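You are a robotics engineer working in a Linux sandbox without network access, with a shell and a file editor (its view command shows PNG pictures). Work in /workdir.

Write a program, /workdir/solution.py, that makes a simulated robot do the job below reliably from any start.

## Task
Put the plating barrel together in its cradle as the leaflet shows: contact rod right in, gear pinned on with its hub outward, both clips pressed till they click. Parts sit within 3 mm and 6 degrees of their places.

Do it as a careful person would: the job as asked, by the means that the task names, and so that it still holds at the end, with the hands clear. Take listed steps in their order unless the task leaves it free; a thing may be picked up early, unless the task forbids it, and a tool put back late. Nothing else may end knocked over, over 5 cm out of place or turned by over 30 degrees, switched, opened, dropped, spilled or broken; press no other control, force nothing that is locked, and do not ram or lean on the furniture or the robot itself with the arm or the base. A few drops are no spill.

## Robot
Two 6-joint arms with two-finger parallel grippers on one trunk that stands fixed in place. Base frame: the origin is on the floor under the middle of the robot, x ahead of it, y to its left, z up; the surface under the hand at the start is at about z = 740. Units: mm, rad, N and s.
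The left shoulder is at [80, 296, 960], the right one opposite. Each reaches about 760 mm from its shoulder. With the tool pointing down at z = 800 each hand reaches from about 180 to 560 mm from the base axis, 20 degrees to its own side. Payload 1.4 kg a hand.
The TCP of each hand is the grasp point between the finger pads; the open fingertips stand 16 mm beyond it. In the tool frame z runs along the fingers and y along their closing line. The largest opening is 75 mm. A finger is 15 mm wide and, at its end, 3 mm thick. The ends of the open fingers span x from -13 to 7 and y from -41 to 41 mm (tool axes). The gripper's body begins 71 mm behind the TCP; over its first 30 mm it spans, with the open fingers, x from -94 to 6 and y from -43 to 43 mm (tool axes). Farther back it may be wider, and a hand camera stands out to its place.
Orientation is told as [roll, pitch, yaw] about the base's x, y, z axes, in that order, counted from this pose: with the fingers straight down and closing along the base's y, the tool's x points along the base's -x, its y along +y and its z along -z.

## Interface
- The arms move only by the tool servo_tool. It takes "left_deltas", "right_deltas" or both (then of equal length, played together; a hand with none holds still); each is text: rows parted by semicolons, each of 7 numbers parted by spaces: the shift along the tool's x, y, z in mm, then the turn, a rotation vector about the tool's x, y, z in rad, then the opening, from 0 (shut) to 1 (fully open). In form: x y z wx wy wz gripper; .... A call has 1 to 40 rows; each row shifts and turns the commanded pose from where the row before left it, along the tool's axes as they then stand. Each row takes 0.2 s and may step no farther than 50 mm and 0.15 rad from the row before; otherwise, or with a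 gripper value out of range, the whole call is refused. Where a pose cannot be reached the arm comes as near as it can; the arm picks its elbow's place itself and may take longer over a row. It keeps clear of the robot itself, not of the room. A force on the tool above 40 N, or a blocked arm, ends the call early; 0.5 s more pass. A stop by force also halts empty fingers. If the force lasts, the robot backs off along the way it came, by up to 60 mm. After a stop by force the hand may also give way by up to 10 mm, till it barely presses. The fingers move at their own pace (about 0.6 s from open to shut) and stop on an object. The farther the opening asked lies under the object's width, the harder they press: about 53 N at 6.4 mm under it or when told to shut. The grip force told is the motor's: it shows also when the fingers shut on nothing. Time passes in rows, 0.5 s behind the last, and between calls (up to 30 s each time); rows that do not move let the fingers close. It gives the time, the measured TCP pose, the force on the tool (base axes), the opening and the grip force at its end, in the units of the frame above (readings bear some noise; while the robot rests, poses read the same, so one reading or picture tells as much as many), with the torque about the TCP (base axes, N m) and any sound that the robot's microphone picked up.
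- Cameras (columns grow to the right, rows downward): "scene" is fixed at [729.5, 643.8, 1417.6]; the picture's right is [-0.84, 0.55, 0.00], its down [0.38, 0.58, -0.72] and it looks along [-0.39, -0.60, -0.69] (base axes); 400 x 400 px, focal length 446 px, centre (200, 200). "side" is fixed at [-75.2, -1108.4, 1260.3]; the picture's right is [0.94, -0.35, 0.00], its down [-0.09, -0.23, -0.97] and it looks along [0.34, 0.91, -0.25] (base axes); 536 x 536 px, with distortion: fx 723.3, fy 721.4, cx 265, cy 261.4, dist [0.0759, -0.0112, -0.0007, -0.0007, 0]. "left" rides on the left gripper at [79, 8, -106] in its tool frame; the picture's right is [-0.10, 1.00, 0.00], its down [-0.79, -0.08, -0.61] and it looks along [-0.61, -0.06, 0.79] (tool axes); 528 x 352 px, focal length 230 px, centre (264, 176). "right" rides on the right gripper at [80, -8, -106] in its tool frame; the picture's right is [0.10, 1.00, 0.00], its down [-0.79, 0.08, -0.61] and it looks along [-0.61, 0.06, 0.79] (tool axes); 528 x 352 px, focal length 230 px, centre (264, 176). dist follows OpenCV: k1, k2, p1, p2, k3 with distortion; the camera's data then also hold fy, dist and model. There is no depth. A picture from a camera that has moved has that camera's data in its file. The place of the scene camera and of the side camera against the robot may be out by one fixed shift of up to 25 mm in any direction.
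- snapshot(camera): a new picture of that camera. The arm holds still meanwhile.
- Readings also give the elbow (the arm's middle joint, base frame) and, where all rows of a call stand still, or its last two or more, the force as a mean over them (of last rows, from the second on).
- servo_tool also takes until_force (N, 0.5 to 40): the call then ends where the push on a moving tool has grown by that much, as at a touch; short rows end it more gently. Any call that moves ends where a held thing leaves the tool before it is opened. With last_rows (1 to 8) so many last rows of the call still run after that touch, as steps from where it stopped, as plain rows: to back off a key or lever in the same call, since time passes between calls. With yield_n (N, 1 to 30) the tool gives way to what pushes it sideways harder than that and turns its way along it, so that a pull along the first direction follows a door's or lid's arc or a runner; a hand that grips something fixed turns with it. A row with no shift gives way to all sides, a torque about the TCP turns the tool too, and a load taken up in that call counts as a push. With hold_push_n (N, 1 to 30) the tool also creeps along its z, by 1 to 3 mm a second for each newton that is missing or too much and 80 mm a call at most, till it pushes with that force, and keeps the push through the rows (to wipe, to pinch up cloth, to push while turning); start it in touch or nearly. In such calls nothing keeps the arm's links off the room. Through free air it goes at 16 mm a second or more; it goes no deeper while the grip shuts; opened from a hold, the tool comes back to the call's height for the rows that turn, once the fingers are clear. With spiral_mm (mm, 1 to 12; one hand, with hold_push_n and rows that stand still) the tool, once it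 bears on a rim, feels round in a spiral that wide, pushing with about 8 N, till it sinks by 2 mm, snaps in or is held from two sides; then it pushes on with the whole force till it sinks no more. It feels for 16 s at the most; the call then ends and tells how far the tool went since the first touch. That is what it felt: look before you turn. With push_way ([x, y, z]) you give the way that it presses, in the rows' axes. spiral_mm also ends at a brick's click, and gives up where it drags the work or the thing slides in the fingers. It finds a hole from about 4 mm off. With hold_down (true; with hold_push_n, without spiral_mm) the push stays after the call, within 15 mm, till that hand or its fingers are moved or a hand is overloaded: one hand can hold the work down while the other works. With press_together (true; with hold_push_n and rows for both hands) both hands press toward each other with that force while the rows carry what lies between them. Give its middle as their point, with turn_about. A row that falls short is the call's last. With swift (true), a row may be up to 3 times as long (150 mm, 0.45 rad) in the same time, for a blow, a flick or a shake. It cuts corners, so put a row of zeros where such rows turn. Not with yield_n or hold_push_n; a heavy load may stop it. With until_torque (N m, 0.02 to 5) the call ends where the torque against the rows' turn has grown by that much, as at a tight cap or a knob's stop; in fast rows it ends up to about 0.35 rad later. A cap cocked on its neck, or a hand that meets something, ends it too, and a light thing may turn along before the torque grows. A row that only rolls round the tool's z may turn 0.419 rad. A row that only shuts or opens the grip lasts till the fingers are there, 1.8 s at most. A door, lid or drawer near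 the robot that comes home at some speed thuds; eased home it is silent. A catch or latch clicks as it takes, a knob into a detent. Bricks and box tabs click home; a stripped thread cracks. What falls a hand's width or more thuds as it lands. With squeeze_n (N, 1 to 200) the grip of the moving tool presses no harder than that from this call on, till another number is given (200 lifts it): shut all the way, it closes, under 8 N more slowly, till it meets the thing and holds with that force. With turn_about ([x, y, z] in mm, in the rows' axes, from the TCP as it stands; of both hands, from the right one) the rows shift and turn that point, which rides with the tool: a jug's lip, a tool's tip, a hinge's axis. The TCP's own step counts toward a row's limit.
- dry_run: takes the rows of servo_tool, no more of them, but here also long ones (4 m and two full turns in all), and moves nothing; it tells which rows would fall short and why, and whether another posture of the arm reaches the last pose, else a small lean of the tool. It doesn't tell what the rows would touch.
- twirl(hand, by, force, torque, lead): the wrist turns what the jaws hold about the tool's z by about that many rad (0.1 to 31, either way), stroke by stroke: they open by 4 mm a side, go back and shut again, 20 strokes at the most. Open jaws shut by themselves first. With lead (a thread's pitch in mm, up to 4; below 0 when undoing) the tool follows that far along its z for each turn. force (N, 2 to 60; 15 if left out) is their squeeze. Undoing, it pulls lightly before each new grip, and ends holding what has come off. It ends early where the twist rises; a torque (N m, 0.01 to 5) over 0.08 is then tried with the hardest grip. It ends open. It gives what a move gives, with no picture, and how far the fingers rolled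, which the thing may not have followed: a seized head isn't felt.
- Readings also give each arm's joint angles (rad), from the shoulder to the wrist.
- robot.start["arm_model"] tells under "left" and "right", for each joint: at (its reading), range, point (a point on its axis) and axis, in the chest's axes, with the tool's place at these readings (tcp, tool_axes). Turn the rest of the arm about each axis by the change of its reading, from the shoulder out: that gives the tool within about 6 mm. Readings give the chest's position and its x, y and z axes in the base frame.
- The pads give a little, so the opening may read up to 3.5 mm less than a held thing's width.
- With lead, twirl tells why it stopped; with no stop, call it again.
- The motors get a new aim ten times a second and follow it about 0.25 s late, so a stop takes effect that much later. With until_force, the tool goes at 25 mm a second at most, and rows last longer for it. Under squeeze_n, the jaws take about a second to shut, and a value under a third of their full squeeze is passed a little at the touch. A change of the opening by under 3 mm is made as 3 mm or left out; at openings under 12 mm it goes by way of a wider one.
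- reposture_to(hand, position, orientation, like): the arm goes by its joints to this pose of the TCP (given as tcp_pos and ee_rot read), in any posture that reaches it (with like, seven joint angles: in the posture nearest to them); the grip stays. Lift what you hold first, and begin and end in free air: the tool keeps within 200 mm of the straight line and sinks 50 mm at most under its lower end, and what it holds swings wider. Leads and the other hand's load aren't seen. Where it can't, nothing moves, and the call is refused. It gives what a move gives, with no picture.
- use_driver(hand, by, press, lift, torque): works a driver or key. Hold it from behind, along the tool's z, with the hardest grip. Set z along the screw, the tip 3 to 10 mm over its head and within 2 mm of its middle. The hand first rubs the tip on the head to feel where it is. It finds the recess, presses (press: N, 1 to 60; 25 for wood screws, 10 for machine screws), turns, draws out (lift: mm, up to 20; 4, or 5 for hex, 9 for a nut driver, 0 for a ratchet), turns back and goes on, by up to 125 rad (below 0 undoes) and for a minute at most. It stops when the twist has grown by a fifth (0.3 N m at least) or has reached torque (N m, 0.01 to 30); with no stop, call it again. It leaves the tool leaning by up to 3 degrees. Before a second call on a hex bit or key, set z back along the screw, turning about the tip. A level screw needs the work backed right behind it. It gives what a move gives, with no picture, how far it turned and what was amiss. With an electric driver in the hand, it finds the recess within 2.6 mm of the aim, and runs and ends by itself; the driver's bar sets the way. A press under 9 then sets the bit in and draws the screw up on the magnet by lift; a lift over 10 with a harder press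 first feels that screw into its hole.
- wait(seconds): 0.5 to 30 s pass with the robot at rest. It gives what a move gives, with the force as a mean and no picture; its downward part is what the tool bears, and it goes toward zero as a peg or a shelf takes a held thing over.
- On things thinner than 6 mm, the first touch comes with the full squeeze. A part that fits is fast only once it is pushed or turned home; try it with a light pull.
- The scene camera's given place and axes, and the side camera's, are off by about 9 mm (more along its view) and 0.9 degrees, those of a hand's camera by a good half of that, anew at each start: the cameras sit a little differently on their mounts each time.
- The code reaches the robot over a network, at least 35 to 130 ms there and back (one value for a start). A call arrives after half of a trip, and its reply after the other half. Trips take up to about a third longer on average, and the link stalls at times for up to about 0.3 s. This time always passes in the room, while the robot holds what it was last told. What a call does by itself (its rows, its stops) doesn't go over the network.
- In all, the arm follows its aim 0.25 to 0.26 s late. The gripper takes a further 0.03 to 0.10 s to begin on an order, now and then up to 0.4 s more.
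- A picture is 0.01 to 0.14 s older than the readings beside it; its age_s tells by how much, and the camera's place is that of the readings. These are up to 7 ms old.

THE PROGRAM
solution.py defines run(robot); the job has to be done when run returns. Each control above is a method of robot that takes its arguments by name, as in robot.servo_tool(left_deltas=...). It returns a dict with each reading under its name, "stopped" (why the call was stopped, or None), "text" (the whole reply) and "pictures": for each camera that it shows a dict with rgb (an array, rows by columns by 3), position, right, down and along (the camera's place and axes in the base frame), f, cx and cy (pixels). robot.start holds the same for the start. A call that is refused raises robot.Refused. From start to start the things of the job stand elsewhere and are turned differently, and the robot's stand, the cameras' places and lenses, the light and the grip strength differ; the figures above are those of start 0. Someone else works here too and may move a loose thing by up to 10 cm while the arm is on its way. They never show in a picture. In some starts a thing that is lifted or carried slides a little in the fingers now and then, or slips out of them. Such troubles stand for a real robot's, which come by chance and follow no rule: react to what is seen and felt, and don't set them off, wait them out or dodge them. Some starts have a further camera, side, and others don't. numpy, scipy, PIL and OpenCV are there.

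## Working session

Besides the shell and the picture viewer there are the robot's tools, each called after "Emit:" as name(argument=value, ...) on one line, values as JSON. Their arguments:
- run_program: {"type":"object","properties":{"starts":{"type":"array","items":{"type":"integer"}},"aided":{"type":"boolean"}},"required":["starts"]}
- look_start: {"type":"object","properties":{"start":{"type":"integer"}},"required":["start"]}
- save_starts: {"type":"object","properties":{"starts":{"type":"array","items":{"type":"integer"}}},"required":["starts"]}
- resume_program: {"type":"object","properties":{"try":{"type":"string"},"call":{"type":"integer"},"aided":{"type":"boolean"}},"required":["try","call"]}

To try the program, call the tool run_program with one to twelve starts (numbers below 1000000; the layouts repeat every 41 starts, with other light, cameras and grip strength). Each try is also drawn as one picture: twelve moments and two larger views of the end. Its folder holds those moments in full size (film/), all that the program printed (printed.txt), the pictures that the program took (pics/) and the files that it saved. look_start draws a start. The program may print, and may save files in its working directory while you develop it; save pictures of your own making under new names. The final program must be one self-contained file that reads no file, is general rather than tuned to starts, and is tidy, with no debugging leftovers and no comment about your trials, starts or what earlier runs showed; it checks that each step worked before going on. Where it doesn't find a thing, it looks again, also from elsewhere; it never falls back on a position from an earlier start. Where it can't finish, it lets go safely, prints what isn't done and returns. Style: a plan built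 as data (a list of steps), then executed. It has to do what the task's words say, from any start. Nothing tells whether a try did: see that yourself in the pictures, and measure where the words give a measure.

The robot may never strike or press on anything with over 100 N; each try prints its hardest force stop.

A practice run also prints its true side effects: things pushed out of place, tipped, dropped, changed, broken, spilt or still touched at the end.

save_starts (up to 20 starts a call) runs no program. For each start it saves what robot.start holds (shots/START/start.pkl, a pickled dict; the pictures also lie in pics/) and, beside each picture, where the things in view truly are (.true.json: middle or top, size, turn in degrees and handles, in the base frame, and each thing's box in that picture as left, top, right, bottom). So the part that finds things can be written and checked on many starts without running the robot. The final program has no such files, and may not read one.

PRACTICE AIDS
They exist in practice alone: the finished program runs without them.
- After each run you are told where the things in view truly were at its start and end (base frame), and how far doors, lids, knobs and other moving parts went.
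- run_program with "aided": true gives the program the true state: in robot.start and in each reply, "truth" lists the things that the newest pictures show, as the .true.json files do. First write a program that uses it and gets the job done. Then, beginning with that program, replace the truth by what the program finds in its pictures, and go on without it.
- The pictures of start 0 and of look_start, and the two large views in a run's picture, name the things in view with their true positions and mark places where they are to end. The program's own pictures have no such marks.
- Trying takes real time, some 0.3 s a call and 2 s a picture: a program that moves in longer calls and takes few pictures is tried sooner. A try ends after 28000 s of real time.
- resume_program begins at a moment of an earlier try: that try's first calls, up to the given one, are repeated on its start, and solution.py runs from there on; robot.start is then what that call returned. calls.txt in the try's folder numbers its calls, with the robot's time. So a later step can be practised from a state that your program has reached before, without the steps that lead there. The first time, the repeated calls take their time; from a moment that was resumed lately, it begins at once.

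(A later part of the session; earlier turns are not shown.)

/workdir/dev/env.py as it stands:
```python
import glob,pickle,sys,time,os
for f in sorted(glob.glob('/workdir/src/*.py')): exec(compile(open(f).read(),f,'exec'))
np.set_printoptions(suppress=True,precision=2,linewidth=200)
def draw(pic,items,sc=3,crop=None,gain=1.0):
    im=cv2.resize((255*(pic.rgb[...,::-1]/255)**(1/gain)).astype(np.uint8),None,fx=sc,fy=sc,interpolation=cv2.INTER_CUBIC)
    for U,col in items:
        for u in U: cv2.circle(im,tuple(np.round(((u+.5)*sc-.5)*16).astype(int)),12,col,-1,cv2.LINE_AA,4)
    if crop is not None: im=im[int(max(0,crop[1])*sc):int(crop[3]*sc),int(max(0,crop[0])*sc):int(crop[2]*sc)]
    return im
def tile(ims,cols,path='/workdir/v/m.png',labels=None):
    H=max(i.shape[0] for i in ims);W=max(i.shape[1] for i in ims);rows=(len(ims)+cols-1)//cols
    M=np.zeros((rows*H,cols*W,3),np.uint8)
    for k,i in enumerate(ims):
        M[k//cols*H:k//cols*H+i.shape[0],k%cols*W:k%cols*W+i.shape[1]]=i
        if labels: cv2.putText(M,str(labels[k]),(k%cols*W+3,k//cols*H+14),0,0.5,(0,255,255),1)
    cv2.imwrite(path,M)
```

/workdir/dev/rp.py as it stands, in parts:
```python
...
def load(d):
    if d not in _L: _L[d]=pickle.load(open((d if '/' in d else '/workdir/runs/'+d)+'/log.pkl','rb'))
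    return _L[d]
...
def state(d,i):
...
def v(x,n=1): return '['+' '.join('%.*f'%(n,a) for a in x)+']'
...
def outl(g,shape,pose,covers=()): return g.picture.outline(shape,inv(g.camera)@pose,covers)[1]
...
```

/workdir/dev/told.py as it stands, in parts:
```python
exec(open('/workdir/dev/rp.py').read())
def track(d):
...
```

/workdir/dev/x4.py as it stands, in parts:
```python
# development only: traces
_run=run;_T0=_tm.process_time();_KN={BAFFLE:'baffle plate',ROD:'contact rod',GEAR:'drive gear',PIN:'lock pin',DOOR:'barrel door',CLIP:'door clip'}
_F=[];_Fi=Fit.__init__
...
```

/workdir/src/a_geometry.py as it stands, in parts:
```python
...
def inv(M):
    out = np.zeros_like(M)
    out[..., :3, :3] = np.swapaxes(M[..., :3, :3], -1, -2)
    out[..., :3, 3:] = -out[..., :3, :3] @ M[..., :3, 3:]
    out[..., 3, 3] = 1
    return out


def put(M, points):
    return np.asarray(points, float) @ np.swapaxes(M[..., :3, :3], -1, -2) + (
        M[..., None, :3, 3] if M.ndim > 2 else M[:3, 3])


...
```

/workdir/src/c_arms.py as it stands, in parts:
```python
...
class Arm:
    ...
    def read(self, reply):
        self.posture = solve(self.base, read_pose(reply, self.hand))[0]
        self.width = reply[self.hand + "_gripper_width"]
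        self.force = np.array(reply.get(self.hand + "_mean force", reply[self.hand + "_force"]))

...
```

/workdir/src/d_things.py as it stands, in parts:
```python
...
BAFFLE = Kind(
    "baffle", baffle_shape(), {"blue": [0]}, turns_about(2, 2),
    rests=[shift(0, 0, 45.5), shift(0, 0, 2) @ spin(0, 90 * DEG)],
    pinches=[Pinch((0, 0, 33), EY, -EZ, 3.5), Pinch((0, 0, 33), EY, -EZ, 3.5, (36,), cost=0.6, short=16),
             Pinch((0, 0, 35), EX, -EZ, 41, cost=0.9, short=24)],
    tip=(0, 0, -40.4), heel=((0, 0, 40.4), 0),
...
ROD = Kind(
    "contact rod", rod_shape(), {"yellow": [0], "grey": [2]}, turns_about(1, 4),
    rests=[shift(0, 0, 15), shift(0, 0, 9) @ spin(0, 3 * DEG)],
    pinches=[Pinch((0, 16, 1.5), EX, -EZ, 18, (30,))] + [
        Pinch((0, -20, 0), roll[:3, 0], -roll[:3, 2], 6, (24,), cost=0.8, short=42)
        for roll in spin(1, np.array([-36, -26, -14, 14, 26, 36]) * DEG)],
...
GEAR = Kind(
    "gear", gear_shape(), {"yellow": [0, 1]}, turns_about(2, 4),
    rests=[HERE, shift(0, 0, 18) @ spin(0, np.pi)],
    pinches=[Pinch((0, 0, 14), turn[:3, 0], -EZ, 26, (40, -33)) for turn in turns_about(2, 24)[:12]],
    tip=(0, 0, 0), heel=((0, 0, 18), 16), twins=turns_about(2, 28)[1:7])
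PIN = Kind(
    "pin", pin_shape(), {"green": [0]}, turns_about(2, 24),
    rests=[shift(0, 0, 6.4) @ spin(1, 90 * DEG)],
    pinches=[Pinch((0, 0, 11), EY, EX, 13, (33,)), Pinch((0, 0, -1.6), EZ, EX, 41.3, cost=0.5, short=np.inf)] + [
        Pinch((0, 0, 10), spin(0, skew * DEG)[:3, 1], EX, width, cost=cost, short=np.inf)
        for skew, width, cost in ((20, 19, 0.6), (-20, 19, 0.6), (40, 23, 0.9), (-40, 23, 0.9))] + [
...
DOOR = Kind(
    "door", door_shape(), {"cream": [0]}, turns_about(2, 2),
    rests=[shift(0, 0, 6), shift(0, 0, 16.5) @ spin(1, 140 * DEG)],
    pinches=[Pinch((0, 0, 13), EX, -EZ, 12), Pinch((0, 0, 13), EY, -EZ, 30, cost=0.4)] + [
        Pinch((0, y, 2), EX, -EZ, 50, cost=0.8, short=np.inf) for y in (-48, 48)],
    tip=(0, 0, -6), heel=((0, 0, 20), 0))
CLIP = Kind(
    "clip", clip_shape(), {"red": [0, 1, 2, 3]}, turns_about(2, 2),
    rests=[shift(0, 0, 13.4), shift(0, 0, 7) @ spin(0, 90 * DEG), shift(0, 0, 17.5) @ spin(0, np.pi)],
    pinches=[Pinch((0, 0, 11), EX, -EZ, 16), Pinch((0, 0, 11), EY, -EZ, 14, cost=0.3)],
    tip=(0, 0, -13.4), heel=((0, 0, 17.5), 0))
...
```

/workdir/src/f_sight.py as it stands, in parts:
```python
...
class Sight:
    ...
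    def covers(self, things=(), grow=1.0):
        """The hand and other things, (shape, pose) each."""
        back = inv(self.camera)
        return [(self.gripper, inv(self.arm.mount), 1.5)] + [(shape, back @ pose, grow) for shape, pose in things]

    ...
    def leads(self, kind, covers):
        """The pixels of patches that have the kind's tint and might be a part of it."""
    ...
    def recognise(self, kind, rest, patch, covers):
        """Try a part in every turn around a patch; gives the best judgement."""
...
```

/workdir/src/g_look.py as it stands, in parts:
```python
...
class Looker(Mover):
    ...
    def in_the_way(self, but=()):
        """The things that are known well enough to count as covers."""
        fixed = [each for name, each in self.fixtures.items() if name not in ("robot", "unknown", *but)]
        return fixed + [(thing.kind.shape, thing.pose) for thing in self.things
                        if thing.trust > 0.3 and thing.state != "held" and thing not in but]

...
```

```bash
cd /workdir; for s in 9 35 26; do echo == $s; grep -nE "STEP|TROUBLE|locate|choose|put away" runs/014_start$s/trace.txt | cut -d: -f2- | cut -c1-150 | head -50; done
```

```text
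== 9
 46  157s STEP 0 baffle into its slot
 49  169s locate baffle 0.70 [-122 128 -22] [0.4 0.5 0.6]
 49  169s choose right direct merit 1.7 width 4 lean 42 spot cpu 36
114  277s STEP 1 contact rod right in
117  290s locate contact rod 0.45 [99 169 -53] [ 2.4 -6.6  0.1]
117  290s choose left direct merit 1.0 width 6 lean 21 spot cpu 40
186  411s STEP 2 gear onto the shaft, hub outward
189  424s locate gear 0.72 [-19 -184 -59] [-4.1  0.9 -0. ]
189  424s choose right direct merit 1.7 width 26 lean 42 spot cpu 51
229  488s STEP 3 pin through the shaft
236  516s TROUBLE Trouble('the pin was not found')
245  553s TROUBLE Trouble('the pin was not found')
250  564s TROUBLE Trouble('the pin was not found')
255  575s TROUBLE Trouble('the pin was not found')
262  594s TROUBLE Trouble('the pin was not found')
271  628s TROUBLE Trouble('the pin was not found')
276  642s TROUBLE Trouble('the pin was not found')
283  660s TROUBLE Trouble('the pin was not found')
== 35
 52  185s STEP 0 baffle into its slot
 55  198s locate baffle 0.75 [-120 131 -23] [1.2 2.2 0.4]
 55  198s choose left direct merit 2.1 width 4 lean 24 spot cpu 39
114  296s STEP 1 contact rod right in
144  417s TROUBLE Trouble('the contact rod was not found')
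164  503s locate contact rod 0.42 [100 173 -54] [ 1.3 -2.  -0.7]
164  503s choose left direct merit 2.1 width 18 lean 31 spot cpu 112
220  589s STEP 2 gear onto the shaft, hub outward
223  600s locate gear 0.72 [-140 -205 -59] [-3.7  1.1 -0. ]
223  600s choose right direct merit 1.7 width 26 lean 42 spot cpu 119
264  662s STEP 3 pin through the shaft
266  666s locate pin 0.54 [116 -32 -62] [17.6 12.9  0.1]
266  666s choose right detour merit -0.2 width 23 lean 24 spot cpu 126
291  706s locate pin 0.53 [-87 -300 -62] [-3.2 -0.1  0.1]
291  706s choose right detour merit 2.0 width 13 lean 30 spot cpu 133
316  748s locate pin 0.47 [-109 -178 -63] [-3.9 -0.3 -0.7]
316  748s choose right direct merit 1.7 width 13 lean 30 spot cpu 138
354  815s STEP 4 door onto the collar
357  827s locate door 0.45 [-153 29 -56] [-0.6  2.9 -0.7]
357  827s choose left direct merit 1.7 width 12 lean 18 spot cpu 143
392  882s STEP 5 clip at the gear's end
394  888s locate clip 0.45 [39 -254 -54] [-4.1  0.4 -0.5]
394  888s choose right direct merit 2.0 width 14 lean 12 spot cpu 147
757 1269s TROUBLE Trouble('the clip would not go in')
759 1273s put away
773 1294s locate clip 0.59 [41 -257 -54] [-1.6 -0.2 -1.4]
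773 1294s choose right direct merit 2.0 width 14 lean 13 spot cpu 161
941 1478s STEP 6 clip at the rod's end
943 1482s locate clip 0.48 [-42 -194 -53] [-3.9  0.9 -0.2]
943 1482s choose right direct merit 1.3 width 16 lean 29 spot cpu 168
== 26
 38  116s STEP 0 baffle into its slot
 41  128s locate baffle 0.84 [-122 129 -23] [-4.  -2.9  0.5]
 41  128s choose left direct merit 2.2 width 4 lean 24 spot cpu 29
137  284s STEP 1 contact rod right in
140  297s locate contact rod 0.49 [100 170 -54] [-2.9 -2.6 -0.8]
140  297s choose left direct merit 1.4 width 18 lean 24 spot cpu 45
142  302s TROUBLE Trouble('the contact rod is not where it was')
147  310s locate contact rod 0.48 [102 171 -56] [-0.8 -1.  -2.5]
147  310s choose left direct merit 1.0 width 6 lean 24 spot cpu 50
215  420s STEP 2 gear onto the shaft, hub outward
218  435s locate gear 0.75 [-106 -137 -59] [-0.2 -2.9 -0. ]
218  435s choose right direct merit 1.5 width 26 lean 42 spot cpu 61
256  490s STEP 3 pin through the shaft
258  494s locate pin 0.55 [91 -112 -61] [2.1 1.2 0.6]
258  494s choose right detour merit 1.9 width 13 lean 30 spot cpu 69
283  544s locate pin 0.42 [-97 -212 -61] [ 2.9 -2.   0.6]
283  544s choose right direct merit 1.5 width 13 lean 36 spot cpu 78
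318  610s STEP 4 door onto the collar
321  622s locate door 0.62 [-74 207 -55] [-3.7 -3.4  0.5]
321  622s choose left direct merit 1.6 width 12 lean 12 spot cpu 82
357  672s TROUBLE Trouble('the left arm cannot reach there')
360  676s locate door 0.48 [-0 -3 60] [-0.  -2.6  0.6]
360  676s choose left direct merit 1.4 width 30 lean 19 spot cpu 85
395  720s STEP 5 clip at the gear's end
398  731s locate clip 0.36 [-73 -298 -53] [ 4.5 -1.  -0.3]
398  731s choose right direct merit 1.1 width 16 lean 30 spot cpu 89
433  778s STEP 6 clip at the rod's end
435  781s locate clip 0.40 [31 -220 -53] [ 3.8 -2.   0.3]
435  781s choose left direct merit 0.6 width 16 lean 41 spot cpu 92
```

```bash
cd /workdir; awk '/STEP 5/,/STEP 6/' runs/014_start35/trace.txt | cut -c1-250 | sed -n '1,48p'; echo ...;  awk '/STEP 5/,/STEP 6/' runs/014_start35/trace.txt | cut -c1-250 | tail -n 12
```

```text
392  882s STEP 5 clip at the gear's end
394  888s locate clip 0.45 [39 -254 -54] [-4.1  0.4 -0.5]
394  888s choose right direct merit 2.0 width 14 lean 12 spot cpu 147
396  894s  pregrasp q 0.53 [3.1 -0.1 -0.4][-0.1 -0.7 -0.1] [-1.1  0.1 -0.9]
402  901s  lower 0.4 miss [-0.4 -0.1 -0.4] F [-2 -0 2]
403  902s  grip 0 -> 13.2
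407  910s   move 25:25.1[-0.9 -0.6]F-2 x2 aside [0.0 0.0 0.0] trim [1.2 0.6 0.7]
408  910s  held 0.33 tip [0.3 -0.1 -0.8] turn [-0.1 0.6 -0.1] w 13.2
408  910s  drum 0.65/82 door 0.42 mouth [0.1 -1.2 1.6] [-0.2 -0.2 -0.3]
411  913s   move 19:18.7[-0.4 -0.4]F-2 x3 aside [0.0 0.0 0.0] trim [2.7 1.5 2.7]
412  913s  drum 0.63/86 door 0.41 mouth [-0.7 -0.1 2.3] [-0.1 -0.4 -0.0]
414  916s   move 17:17.8[-0.2 -0.3]F0 x2 aside [0.0 0.0 0.0] trim [2.8 1.8 2.1]
421  923s  advance True 15:14.7[-0.4 -0.6]F1 12:14.4[0.8 0.6]F-0 10:12.2[0.1 0.4]F1 7:8.3[-0.2 -0.9]F1 5:7.3[0.4 -0.6]F0 2:5.7[1.1 -0.1]F1 -1:3.5[0.4 0.4]F2
429  930s  push False -4:0.3[1.0 0.4]F2 -8:-1.6[0.8 -0.1]F9 -11:-2.1[0.7 0.1]F11 -15:-2.7[0.7 -0.2]F15 -18:-3.7[0.6 -0.1]F21 -22:-4.5[0.8 -0.3]F24 -25:-6.3[0.2 -0.7]F25 -29:-9.1[-0.9 -0.2]F29
430  932s   move 8:10.1[3.8 3.6]F-1 x1 aside [0.0 0.0 0.0] trim [2.5 1.5 2.1]
431  932s  held 0.46 tip [0.5 0.4 -0.4] turn [1.0 0.5 0.4] w 13.2
432  934s   move 6:6.4[0.1 0.0]F1 x1 aside [0.0 1.7 0.0] trim [2.5 1.5 2.1]
434  936s  advance True 4:4.4[0.9 0.2]F2 1:1.7[1.1 -0.1]F2
441  942s  push False -2:-1.0[0.9 0.3]F4 -6:-1.6[1.0 0.3]F7 -10:-2.3[1.3 0.1]F9 -13:-3.3[1.1 0.2]F15 -16:-4.0[1.0 -0.3]F16 -20:-4.5[0.7 0.3]F21 -24:-6.0[0.2 -0.9]F27
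442  944s   move 8:9.3[4.0 2.3]F0 x1 aside [0.0 1.7 0.0] trim [2.5 1.5 2.1]
443  944s  held 0.48 tip [-0.4 0.0 0.5] turn [0.1 -0.1 -0.1] w 13.2
445  946s   move 6:5.9[1.8 -0.1]F1 x2 aside [0.0 -1.7 0.0] trim [1.1 1.6 2.1]
447  948s  advance True 4:4.1[1.5 0.2]F0 1:2.9[1.8 0.5]F1
455  956s  push False -2:-0.3[2.0 1.0]F1 -6:-1.2[2.0 1.0]F7 -10:-2.0[1.9 0.6]F12 -13:-2.6[2.0 0.8]F14 -16:-3.5[1.9 1.0]F20 -20:-4.2[1.9 1.1]F22 -24:-6.2[1.0 1.9]F26 -27:-7.3[1.1 1.3]F28
456  958s   move 8:11.1[3.1 3.1]F-1 x1 aside [0.0 -1.7 0.0] trim [1.1 1.6 2.1]
457  958s  held 0.44 tip [-0.4 -0.0 0.8] turn [0.1 0.7 -0.1] w 13.2
459  960s   move 6:9.4[0.6 0.8]F-1 x2 aside [1.7 0.0 0.0] trim [1.4 0.8 2.1]
463  964s  advance True 4:8.6[0.6 -0.0]F1 1:5.8[0.8 -0.5]F3 -2:4.4[1.3 -0.4]F2 -4:1.3[1.0 -0.4]F2
470  971s  push False -8:-2.0[1.1 -0.5]F1 -11:-3.0[1.4 -0.4]F11 -14:-3.7[0.8 0.3]F15 -18:-4.3[1.0 0.1]F20 -22:-5.4[1.6 -0.8]F25 -25:-7.0[0.3 -1.6]F26 -28:-9.8[-0.2 -1.9]F28
471  972s   move 8:9.6[3.7 0.8]F-3 x1 aside [1.7 0.0 0.0] trim [1.4 0.8 2.1]
472  972s  held 0.45 tip [0.4 0.0 -0.4] turn [-0.1 0.3 -0.2] w 13.2
474  975s   move 6:6.0[2.6 -0.3]F0 x2 aside [-1.7 0.0 0.0] trim [-0.6 1.4 2.1]
476  977s  advance True 4:4.4[2.6 0.0]F1 1:2.9[2.6 -0.1]F1
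483  984s  push False -2:-1.0[1.7 -1.0]F2 -6:-1.5[1.6 -0.9]F5 -10:-2.4[1.5 -0.3]F10 -13:-3.1[1.7 -0.9]F14 -16:-3.7[1.5 -0.6]F19 -20:-4.9[1.4 -0.2]F24 -24:-6.0[1.2 -0.4]F27
485  986s   move 25:28.5[1.2 -0.2]F-2 x2 aside [0.0 0.0 0.0] trim [-2.1 1.1 0.8]
486  986s  held 0.45 tip [0.7 0.0 -0.9] turn [0.1 0.9 -0.3] w 13.2
486  986s  drum 0.61/90 door 0.35 mouth [-0.2 0.5 -0.4] [0.0 -0.7 -0.4]
488  992s  drum 0.74/71 door 0.38 mouth [-1.9 0.3 0.0] [-0.0 -0.2 -0.3]
490  997s  drum 0.69/106 door 0.33 mouth [-0.0 -1.2 0.4] [-0.3 -0.1 0.1]
491 1004s  watch 0.69/71[-0.3 0.9 0.2] 0.41/75[-0.9 0.3 0.4] tip [-1.2 1.1 -0.1] turn [0.5 0.3 -0.7]
494 1007s   move 17:17.3[-0.5 0.0]F-0 x3 aside [0.0 0.0 0.0] trim [1.2 1.2 0.7]
500 1013s  advance True 15:16.3[-0.2 0.0]F1 12:14.1[0.4 0.2]F2 10:12.0[0.9 0.5]F0 7:8.7[-0.5 -0.4]F1 5:6.0[-0.9 -0.3]F1 2:3.4[-1.2 -0.2]F1
507 1020s  push False -1:1.4[-1.0 -1.0]F3 -5:0.7[-1.0 -1.0]F10 -8:-0.2[-1.0 -0.9]F15 -12:-0.9[-1.6 -0.2]F19 -15:-1.6[-1.1 0.1]F23 -19:-2.7[-1.8 -0.4]F26 -22:-5.6[-2.7 -1.2]F27
508 1021s   move 8:8.9[1.7 1.0]F-2 x1 aside [0.0 0.0 0.0] trim [0.5 0.8 0.7]
509 1021s  held 0.50 tip [-0.7 -1.0 -0.6] turn [0.2 0.1 -1.0] w 13.2
511 1024s   move 6:8.0[0.2 -0.6]F1 x2 aside [0.0 1.7 0.0] trim [-0.1 1.2 0.7]
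513 1025s  advance True 4:5.2[-0.4 -0.6]F1 1:3.2[0.1 -0.8]F1
519 1031s  push False -2:1.7[-0.3 -0.6]F7 -6:0.7[-0.2 -0.7]F12 -10:-0.1[-0.4 -0.8]F16 -13:-0.9[-0.4 -0.6]F20 -16:-1.7[-0.2 -0.7]F25 -20:-4.0[-1.8 -1.7]F27
...
915 1452s   move 8:9.3[1.8 0.8]F-2 x1 aside [1.7 0.0 0.0] trim [3.0 6.4 6.2]
916 1452s  held 0.50 tip [0.7 0.1 0.9] turn [-0.3 0.4 -0.0] w 13.2
918 1454s   move 6:4.9[1.1 0.2]F1 x2 aside [-1.7 0.0 0.0] trim [1.7 5.6 6.2]
920 1456s  advance True 4:4.3[0.8 0.2]F2 1:3.8[0.9 -0.2]F4
927 1463s  push False -2:2.8[0.6 0.2]F7 -6:2.1[1.0 0.3]F9 -10:1.4[0.8 0.0]F16 -13:0.5[0.8 0.1]F20 -16:-0.2[0.6 -0.1]F24 -20:-2.2[-0.4 -0.7]F26 -24:-4.6[-0.7 -1.3]F27
928 1464s   move 8:9.5[0.7 -0.2]F-2 x1 aside [-1.7 0.0 0.0] trim [1.7 5.6 6.2]
929 1464s  held 0.52 tip [1.4 -0.1 2.5] turn [0.1 1.4 -0.1] w 13.2
931 1467s   move 6:8.1[-0.5 0.3]F-2 x2 aside [1.7 1.7 0.0] trim [3.7 6.1 6.2]
934 1470s  advance True 4:6.5[-1.2 -0.0]F1 1:4.8[-0.7 -0.3]F2 -2:1.7[-1.4 -0.7]F1
938 1474s  push True -5:-0.6[-1.2 0.0]F1 -8:-1.9[-1.3 0.1]F10 -12:-2.7[-1.4 -0.0]F15 -16:-4.2[-2.2 0.1]F18*
940 1476s  grip 20 -> 20.2
941 1478s STEP 6 clip at the rod's end
```

```bash
cd /workdir; export OMP_NUM_THREADS=1; python dev/ov.py 014_start35 430 487 489 508 w150 c2; cat > /tmp/a.py <<'E'
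exec(open('/workdir/dev/rp.py').read())
for i in (407,430,508,783,929):
    A,g=state('014_start35',i);a=g.arm
    if a.thing: print(i,put(inv(a.held),[[7,0,16],[-6.5,0,16]]))
E
python /tmp/a.py
```

```text
407 [[-5.75  0.    1.13]
 [ 7.46  0.    3.94]]
430 [[-5.49  0.09  0.39]
 [ 7.69  0.06  3.34]]
508 [[-4.13 -1.68  0.14]
 [ 8.89 -1.6   3.71]]
929 [[-6.16 -0.64  0.11]
 [ 6.98 -0.56  3.23]]
```

View /workdir/v/m.png

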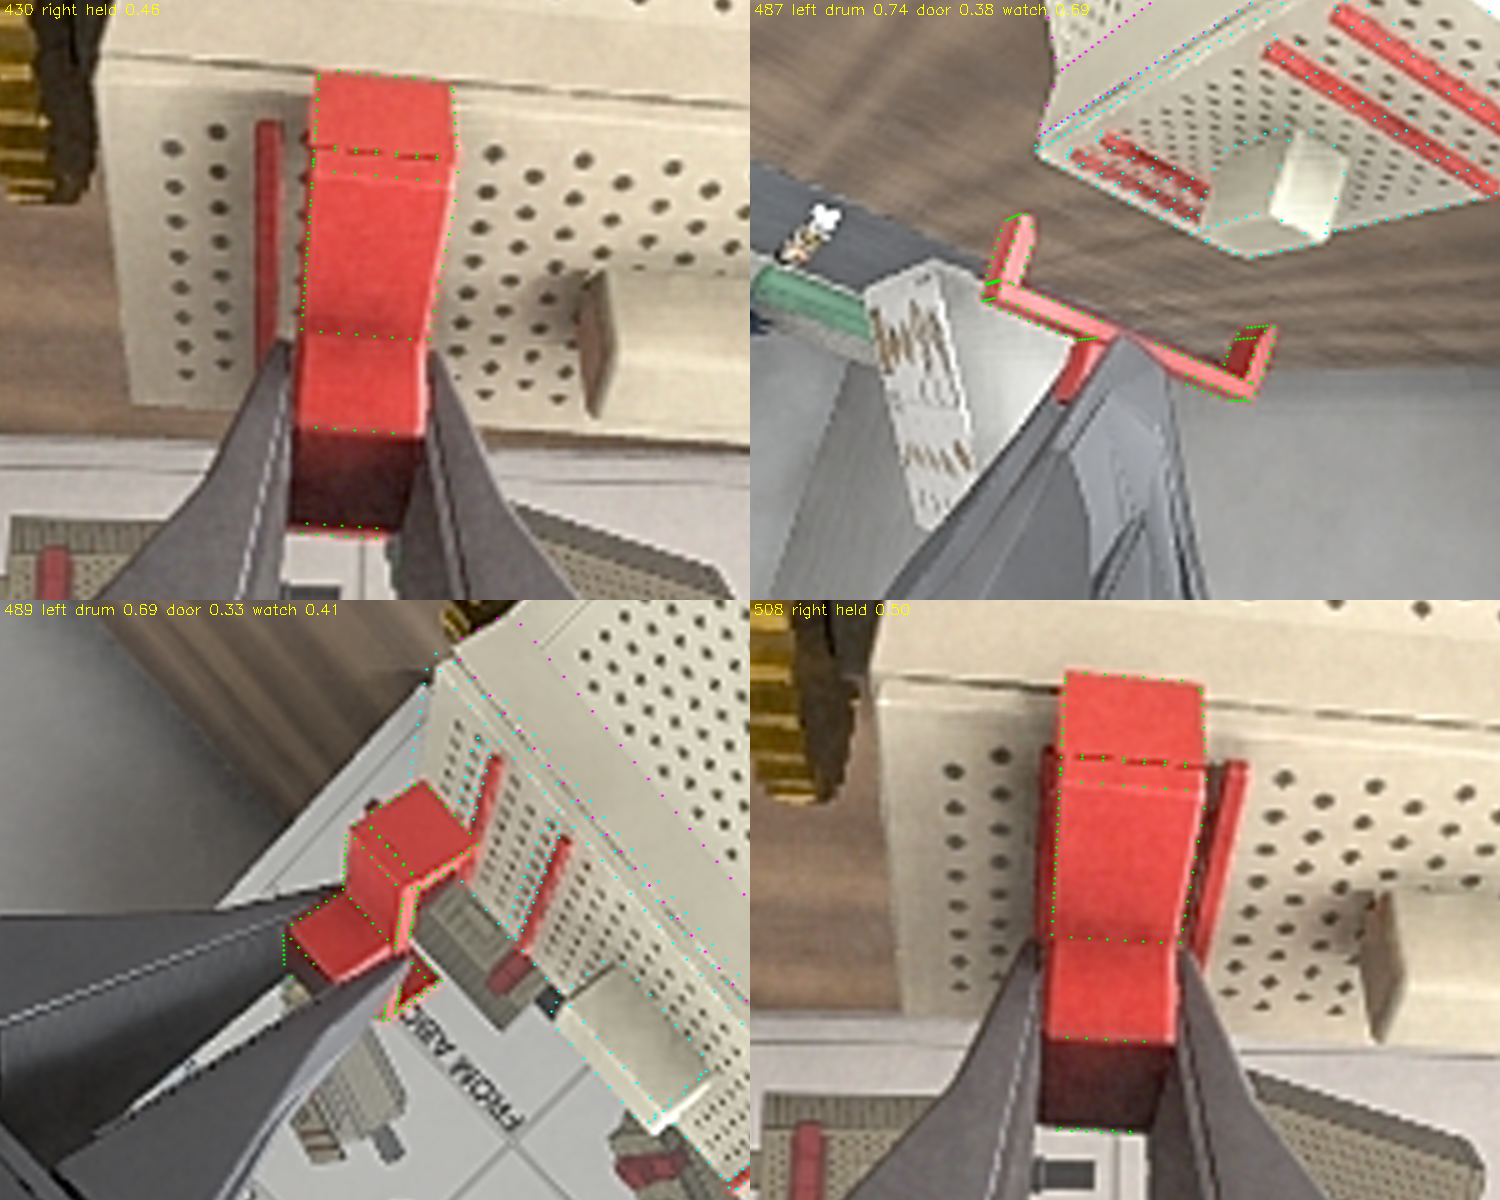

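```bash
cd /workdir; export OMP_NUM_THREADS=1; head -8 runs/014_start35/trace.txt | cut -c1-250; head -8 runs/014_start14/trace.txt | cut -c1-250;head -8 runs/014_start9/trace.txt | cut -c1-250; cat > /tmp/a.py <<'E'
exec(open('/workdir/dev/rp.py').read())
d=sys.argv[1];L=load(d);K=eval(sys.argv[2]);ims=[];lab=[]
ids=[n['pic'] for n in L['notes'] if n.get('tag')=='snap' and int(sys.argv[3])<=n['pic']<=int(sys.argv[4])]
nm={ROD:'contact rod',PIN:'lock pin',GEAR:'drive gear',DOOR:'barrel door',CLIP:'door clip',BAFFLE:'baffle plate'}[K]
for i in ids[:12]:
    A,g=state(d,i);t=[t for t in A.things if t.kind is K][0];cov=g.covers(A.in_the_way([t]),2)
    P=g.leads(K,cov);res=[g.recognise(K,K.rests[0],p,cov) for p in P]
    print(i,g.arm.hand,'%.2f'%t.trust,None if t.pose is None else v(put(inv(A.drum),t.middle),0),[(len(p),'%.2f'%m,v(put(inv(A.drum)@q,K.middle),0) if q is not None else '') for p,(m,q) in zip(P,res)])
    ims.append(draw(g.picture,[(p[::3],(255,0,255)) for p in P]+[(outl(g,K.shape,q),(0,255,0)) for m,q in res if q is not None],.95));lab.append(i)
tile(ims,3,labels=lab)
E
cp /tmp/a.py dev/find.py; python dev/find.py 014_start35 ROD 114 144
```

```text
 52  185s survey cpu 34 drum [448.1 -0.2 808.0] leaflet True [165 35] q [0.63 0.80 0.70 0.74 0.66 0.66 0.71 0.60 0.62 0.75 0.53 0.74 0.71 0.61] cast ['[0.02 0.13]', '[0.08 0.17]']
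 52  185s    baffle 0.58 [-122 130 -23] [-1.1  1.   0.3]
 52  185s    contact rod 0.00  
 52  185s    gear 0.71 [-141 -208 -58] [-4.1 -2.4  0.9]
 52  185s    pin 0.54 [94 -47 -62] [-4.  -2.   0.4]
 52  185s    door 0.57 [-154 28 -56] [-2.2  2.4 -1. ]
 52  185s    clip 0.55 [-42 -194 -53] [-3.4  1.   0.1]
 52  185s    clip 0.47 [38 -256 -53] [-4.7 -1.   0.3]
 47  160s survey cpu 30 drum [477.4 -50.3 808.0] leaflet True [165 -80] q [0.60 0.63 0.52 0.67 0.45 0.68 0.59 0.65 0.71 0.76 0.64 0.55 0.47 0.77] cast ['[0.17 0.24]', '[0.07 0.19]']
 47  160s    baffle 0.55 [-122 130 -23] [-1.3  0.7  0.5]
 47  160s    contact rod 0.41 [101 171 -53] [ 1.7 -3.5  0. ]
 47  160s    gear 0.63 [-51 -132 -59] [-1.6  0.1 -0.1]
 47  160s    pin 0.43 [103 -80 -62] [ 0.3 -1.4  0.4]
 47  160s    door 0.49 [14 200 -55] [ 3.1 -1.  -0.2]
 47  160s    clip 0.43 [-109 -211 -52] [-2.4  1.3  0.6]
 47  160s    clip 0.39 [-37 -269 -52] [0.3 0.4 0.6]
 46  157s survey cpu 32 drum [550.0 -7.0 808.0] leaflet True [181 10] q [0.61 0.65 0.69 0.50 0.67 0.48 0.69 0.54 0.53 0.67 0.46 0.55 0.64 0.66] cast ['[0.04 0.13]', '[0.10 0.16]']
 46  157s    baffle 0.65 [-122 128 -22] [0.7 0.3 0.9]
 46  157s    contact rod 0.38 [100 169 -53] [ 2.9 -6.7  0. ]
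 46  157s    gear 0.65 [-18 -185 -59] [-3.   0.   0.1]
 46  157s    pin 0.45 [127 -114 -62] [-1.1 -1.4  0.3]
 46  157s    door 0.42 [-133 -76 -56] [-4.8  1.7 -0.5]
 46  157s    clip 0.34 [72 -182 -53] [-2.2 -1.3  0.4]
 46  157s    clip 0.46 [-40 -296 -53] [-4.6 -0.7  0.4]
115 right 0.00 None []
118 left 0.00 None [(36, '0.13', '[98 139 -53]')]
121 right 0.00 None []
123 right 0.00 None [(44, '0.08', '[98 174 -53]')]
126 left 0.00 None [(143, '0.10', '[99 178 -53]')]
128 left 0.00 None [(125, '0.24', '[99 174 -53]')]
131 right 0.00 None [(495, '0.00', '[-180 -156 -53]')]
134 left 0.00 None [(221, '0.09', '[-160 -164 -53]')]
136 left 0.00 None []
138 left 0.00 None [(64, '0.01', '[-149 -105 -53]')]
141 right 0.00 None []
143 right 0.00 None [(183, '0.01', '[-153 -219 -53]')]
```

View /workdir/v/m.png

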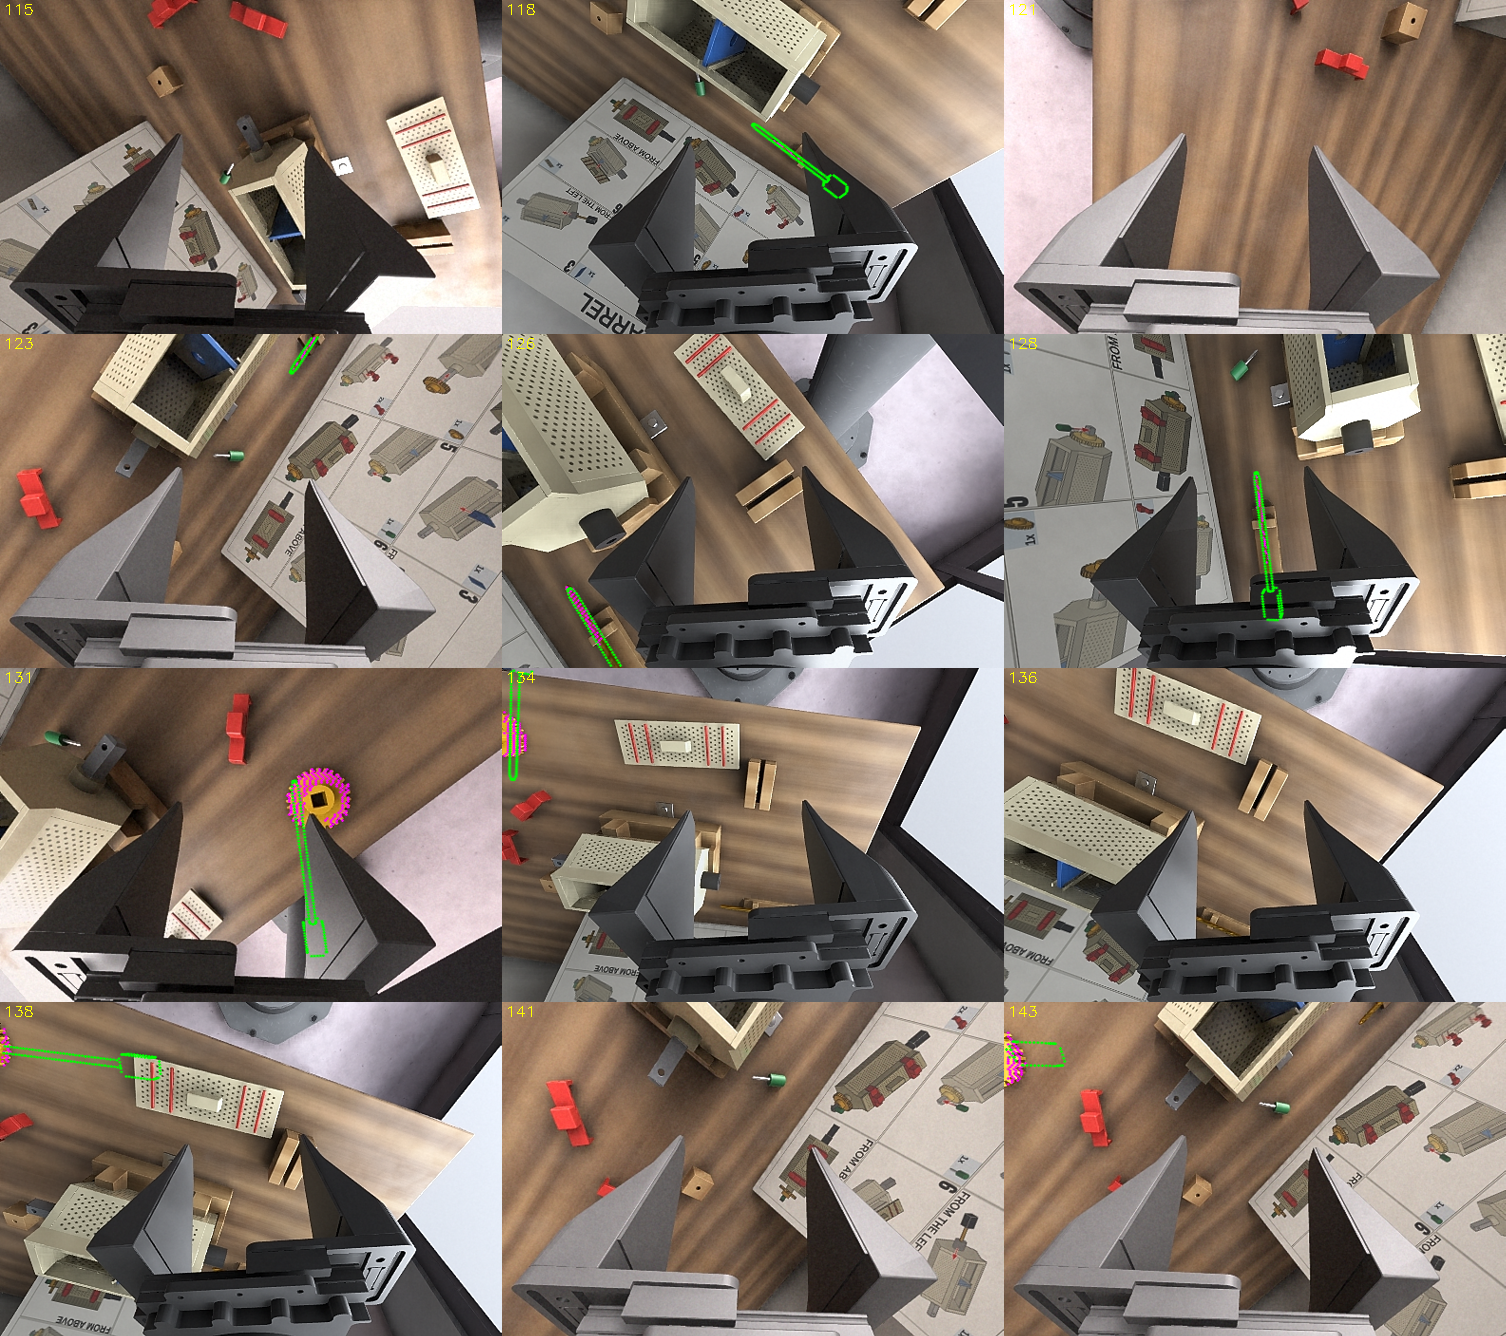

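```bash
cd /workdir; export OMP_NUM_THREADS=1; python dev/find.py 014_start9 PIN 229 262; cp v/m.png v/m1.png; ls runs/014_start14/pics | tail -n 32 | grep png | tr '\n' ' '; python - <<'E'
import cv2,glob,numpy as np
F=sorted(glob.glob('/workdir/runs/014_start14/pics/*.png'));F=[f for f in F if 112<=int(f.split('/')[-1].split('_')[0])][:12];print(F)
if F:
    I=[cv2.imread(f) for f in F];I+=[I[0]*0]*(-len(I)%3);cv2.imwrite('/workdir/v/m2.png',np.vstack([np.hstack(I[k:k+3]) for k in range(0,len(I),3)]))
E
```

```text
230 right 0.44 [125 -114 -62] []
232 right 0.09 [125 -114 -62] [(32, '0.63', '[165 -28 -62]')]
235 right 0.18 [165 -28 -62] [(46, '0.46', '[165 -29 -62]')]
238 right 0.20 [165 -29 -62] [(18, '0.39', '[165 -25 -62]')]
241 left 0.24 [165 -25 -62] [(48, '0.46', '[165 -30 -62]')]
244 right 0.20 [165 -30 -62] [(59, '0.45', '[165 -25 -62]')]
247 right 0.21 [165 -25 -62] [(58, '0.56', '[167 -30 -62]')]
249 right 0.18 [167 -30 -62] [(40, '0.46', '[166 -26 -62]')]
252 right 0.20 [166 -26 -62] [(39, '0.44', '[164 -31 -62]')]
254 right 0.18 [164 -31 -62] [(54, '0.50', '[165 -30 -62]')]
257 right 0.23 [165 -30 -62] [(43, '0.48', '[165 -26 -62]')]
259 right 0.21 [165 -26 -62] [(44, '0.46', '[170 -27 -62]')]
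143_left.png 145_left.png 148_left.png 150_left.png 152_left.png 155_left.png 157_left.png 159_left.png 162_left.png 164_left.png 167_left.png 170_left.png 172_left.png 174_left.png 176_left.png 179_left.png ['/workdir/runs/014_start14/pics/131_right.png', '/workdir/runs/014_start14/pics/137_right.png', '/workdir/runs/014_start14/pics/141_left.png', '/workdir/runs/014_start14/pics/143_left.png', '/workdir/runs/014_start14/pics/145_left.png', '/workdir/runs/014_start14/pics/148_left.png', '/workdir/runs/014_start14/pics/150_left.png', '/workdir/runs/014_start14/pics/152_left.png', '/workdir/runs/014_start14/pics/155_left.png', '/workdir/runs/014_start14/pics/157_left.png', '/workdir/runs/014_start14/pics/159_left.png', '/workdir/runs/014_start14/pics/162_left.png']
```

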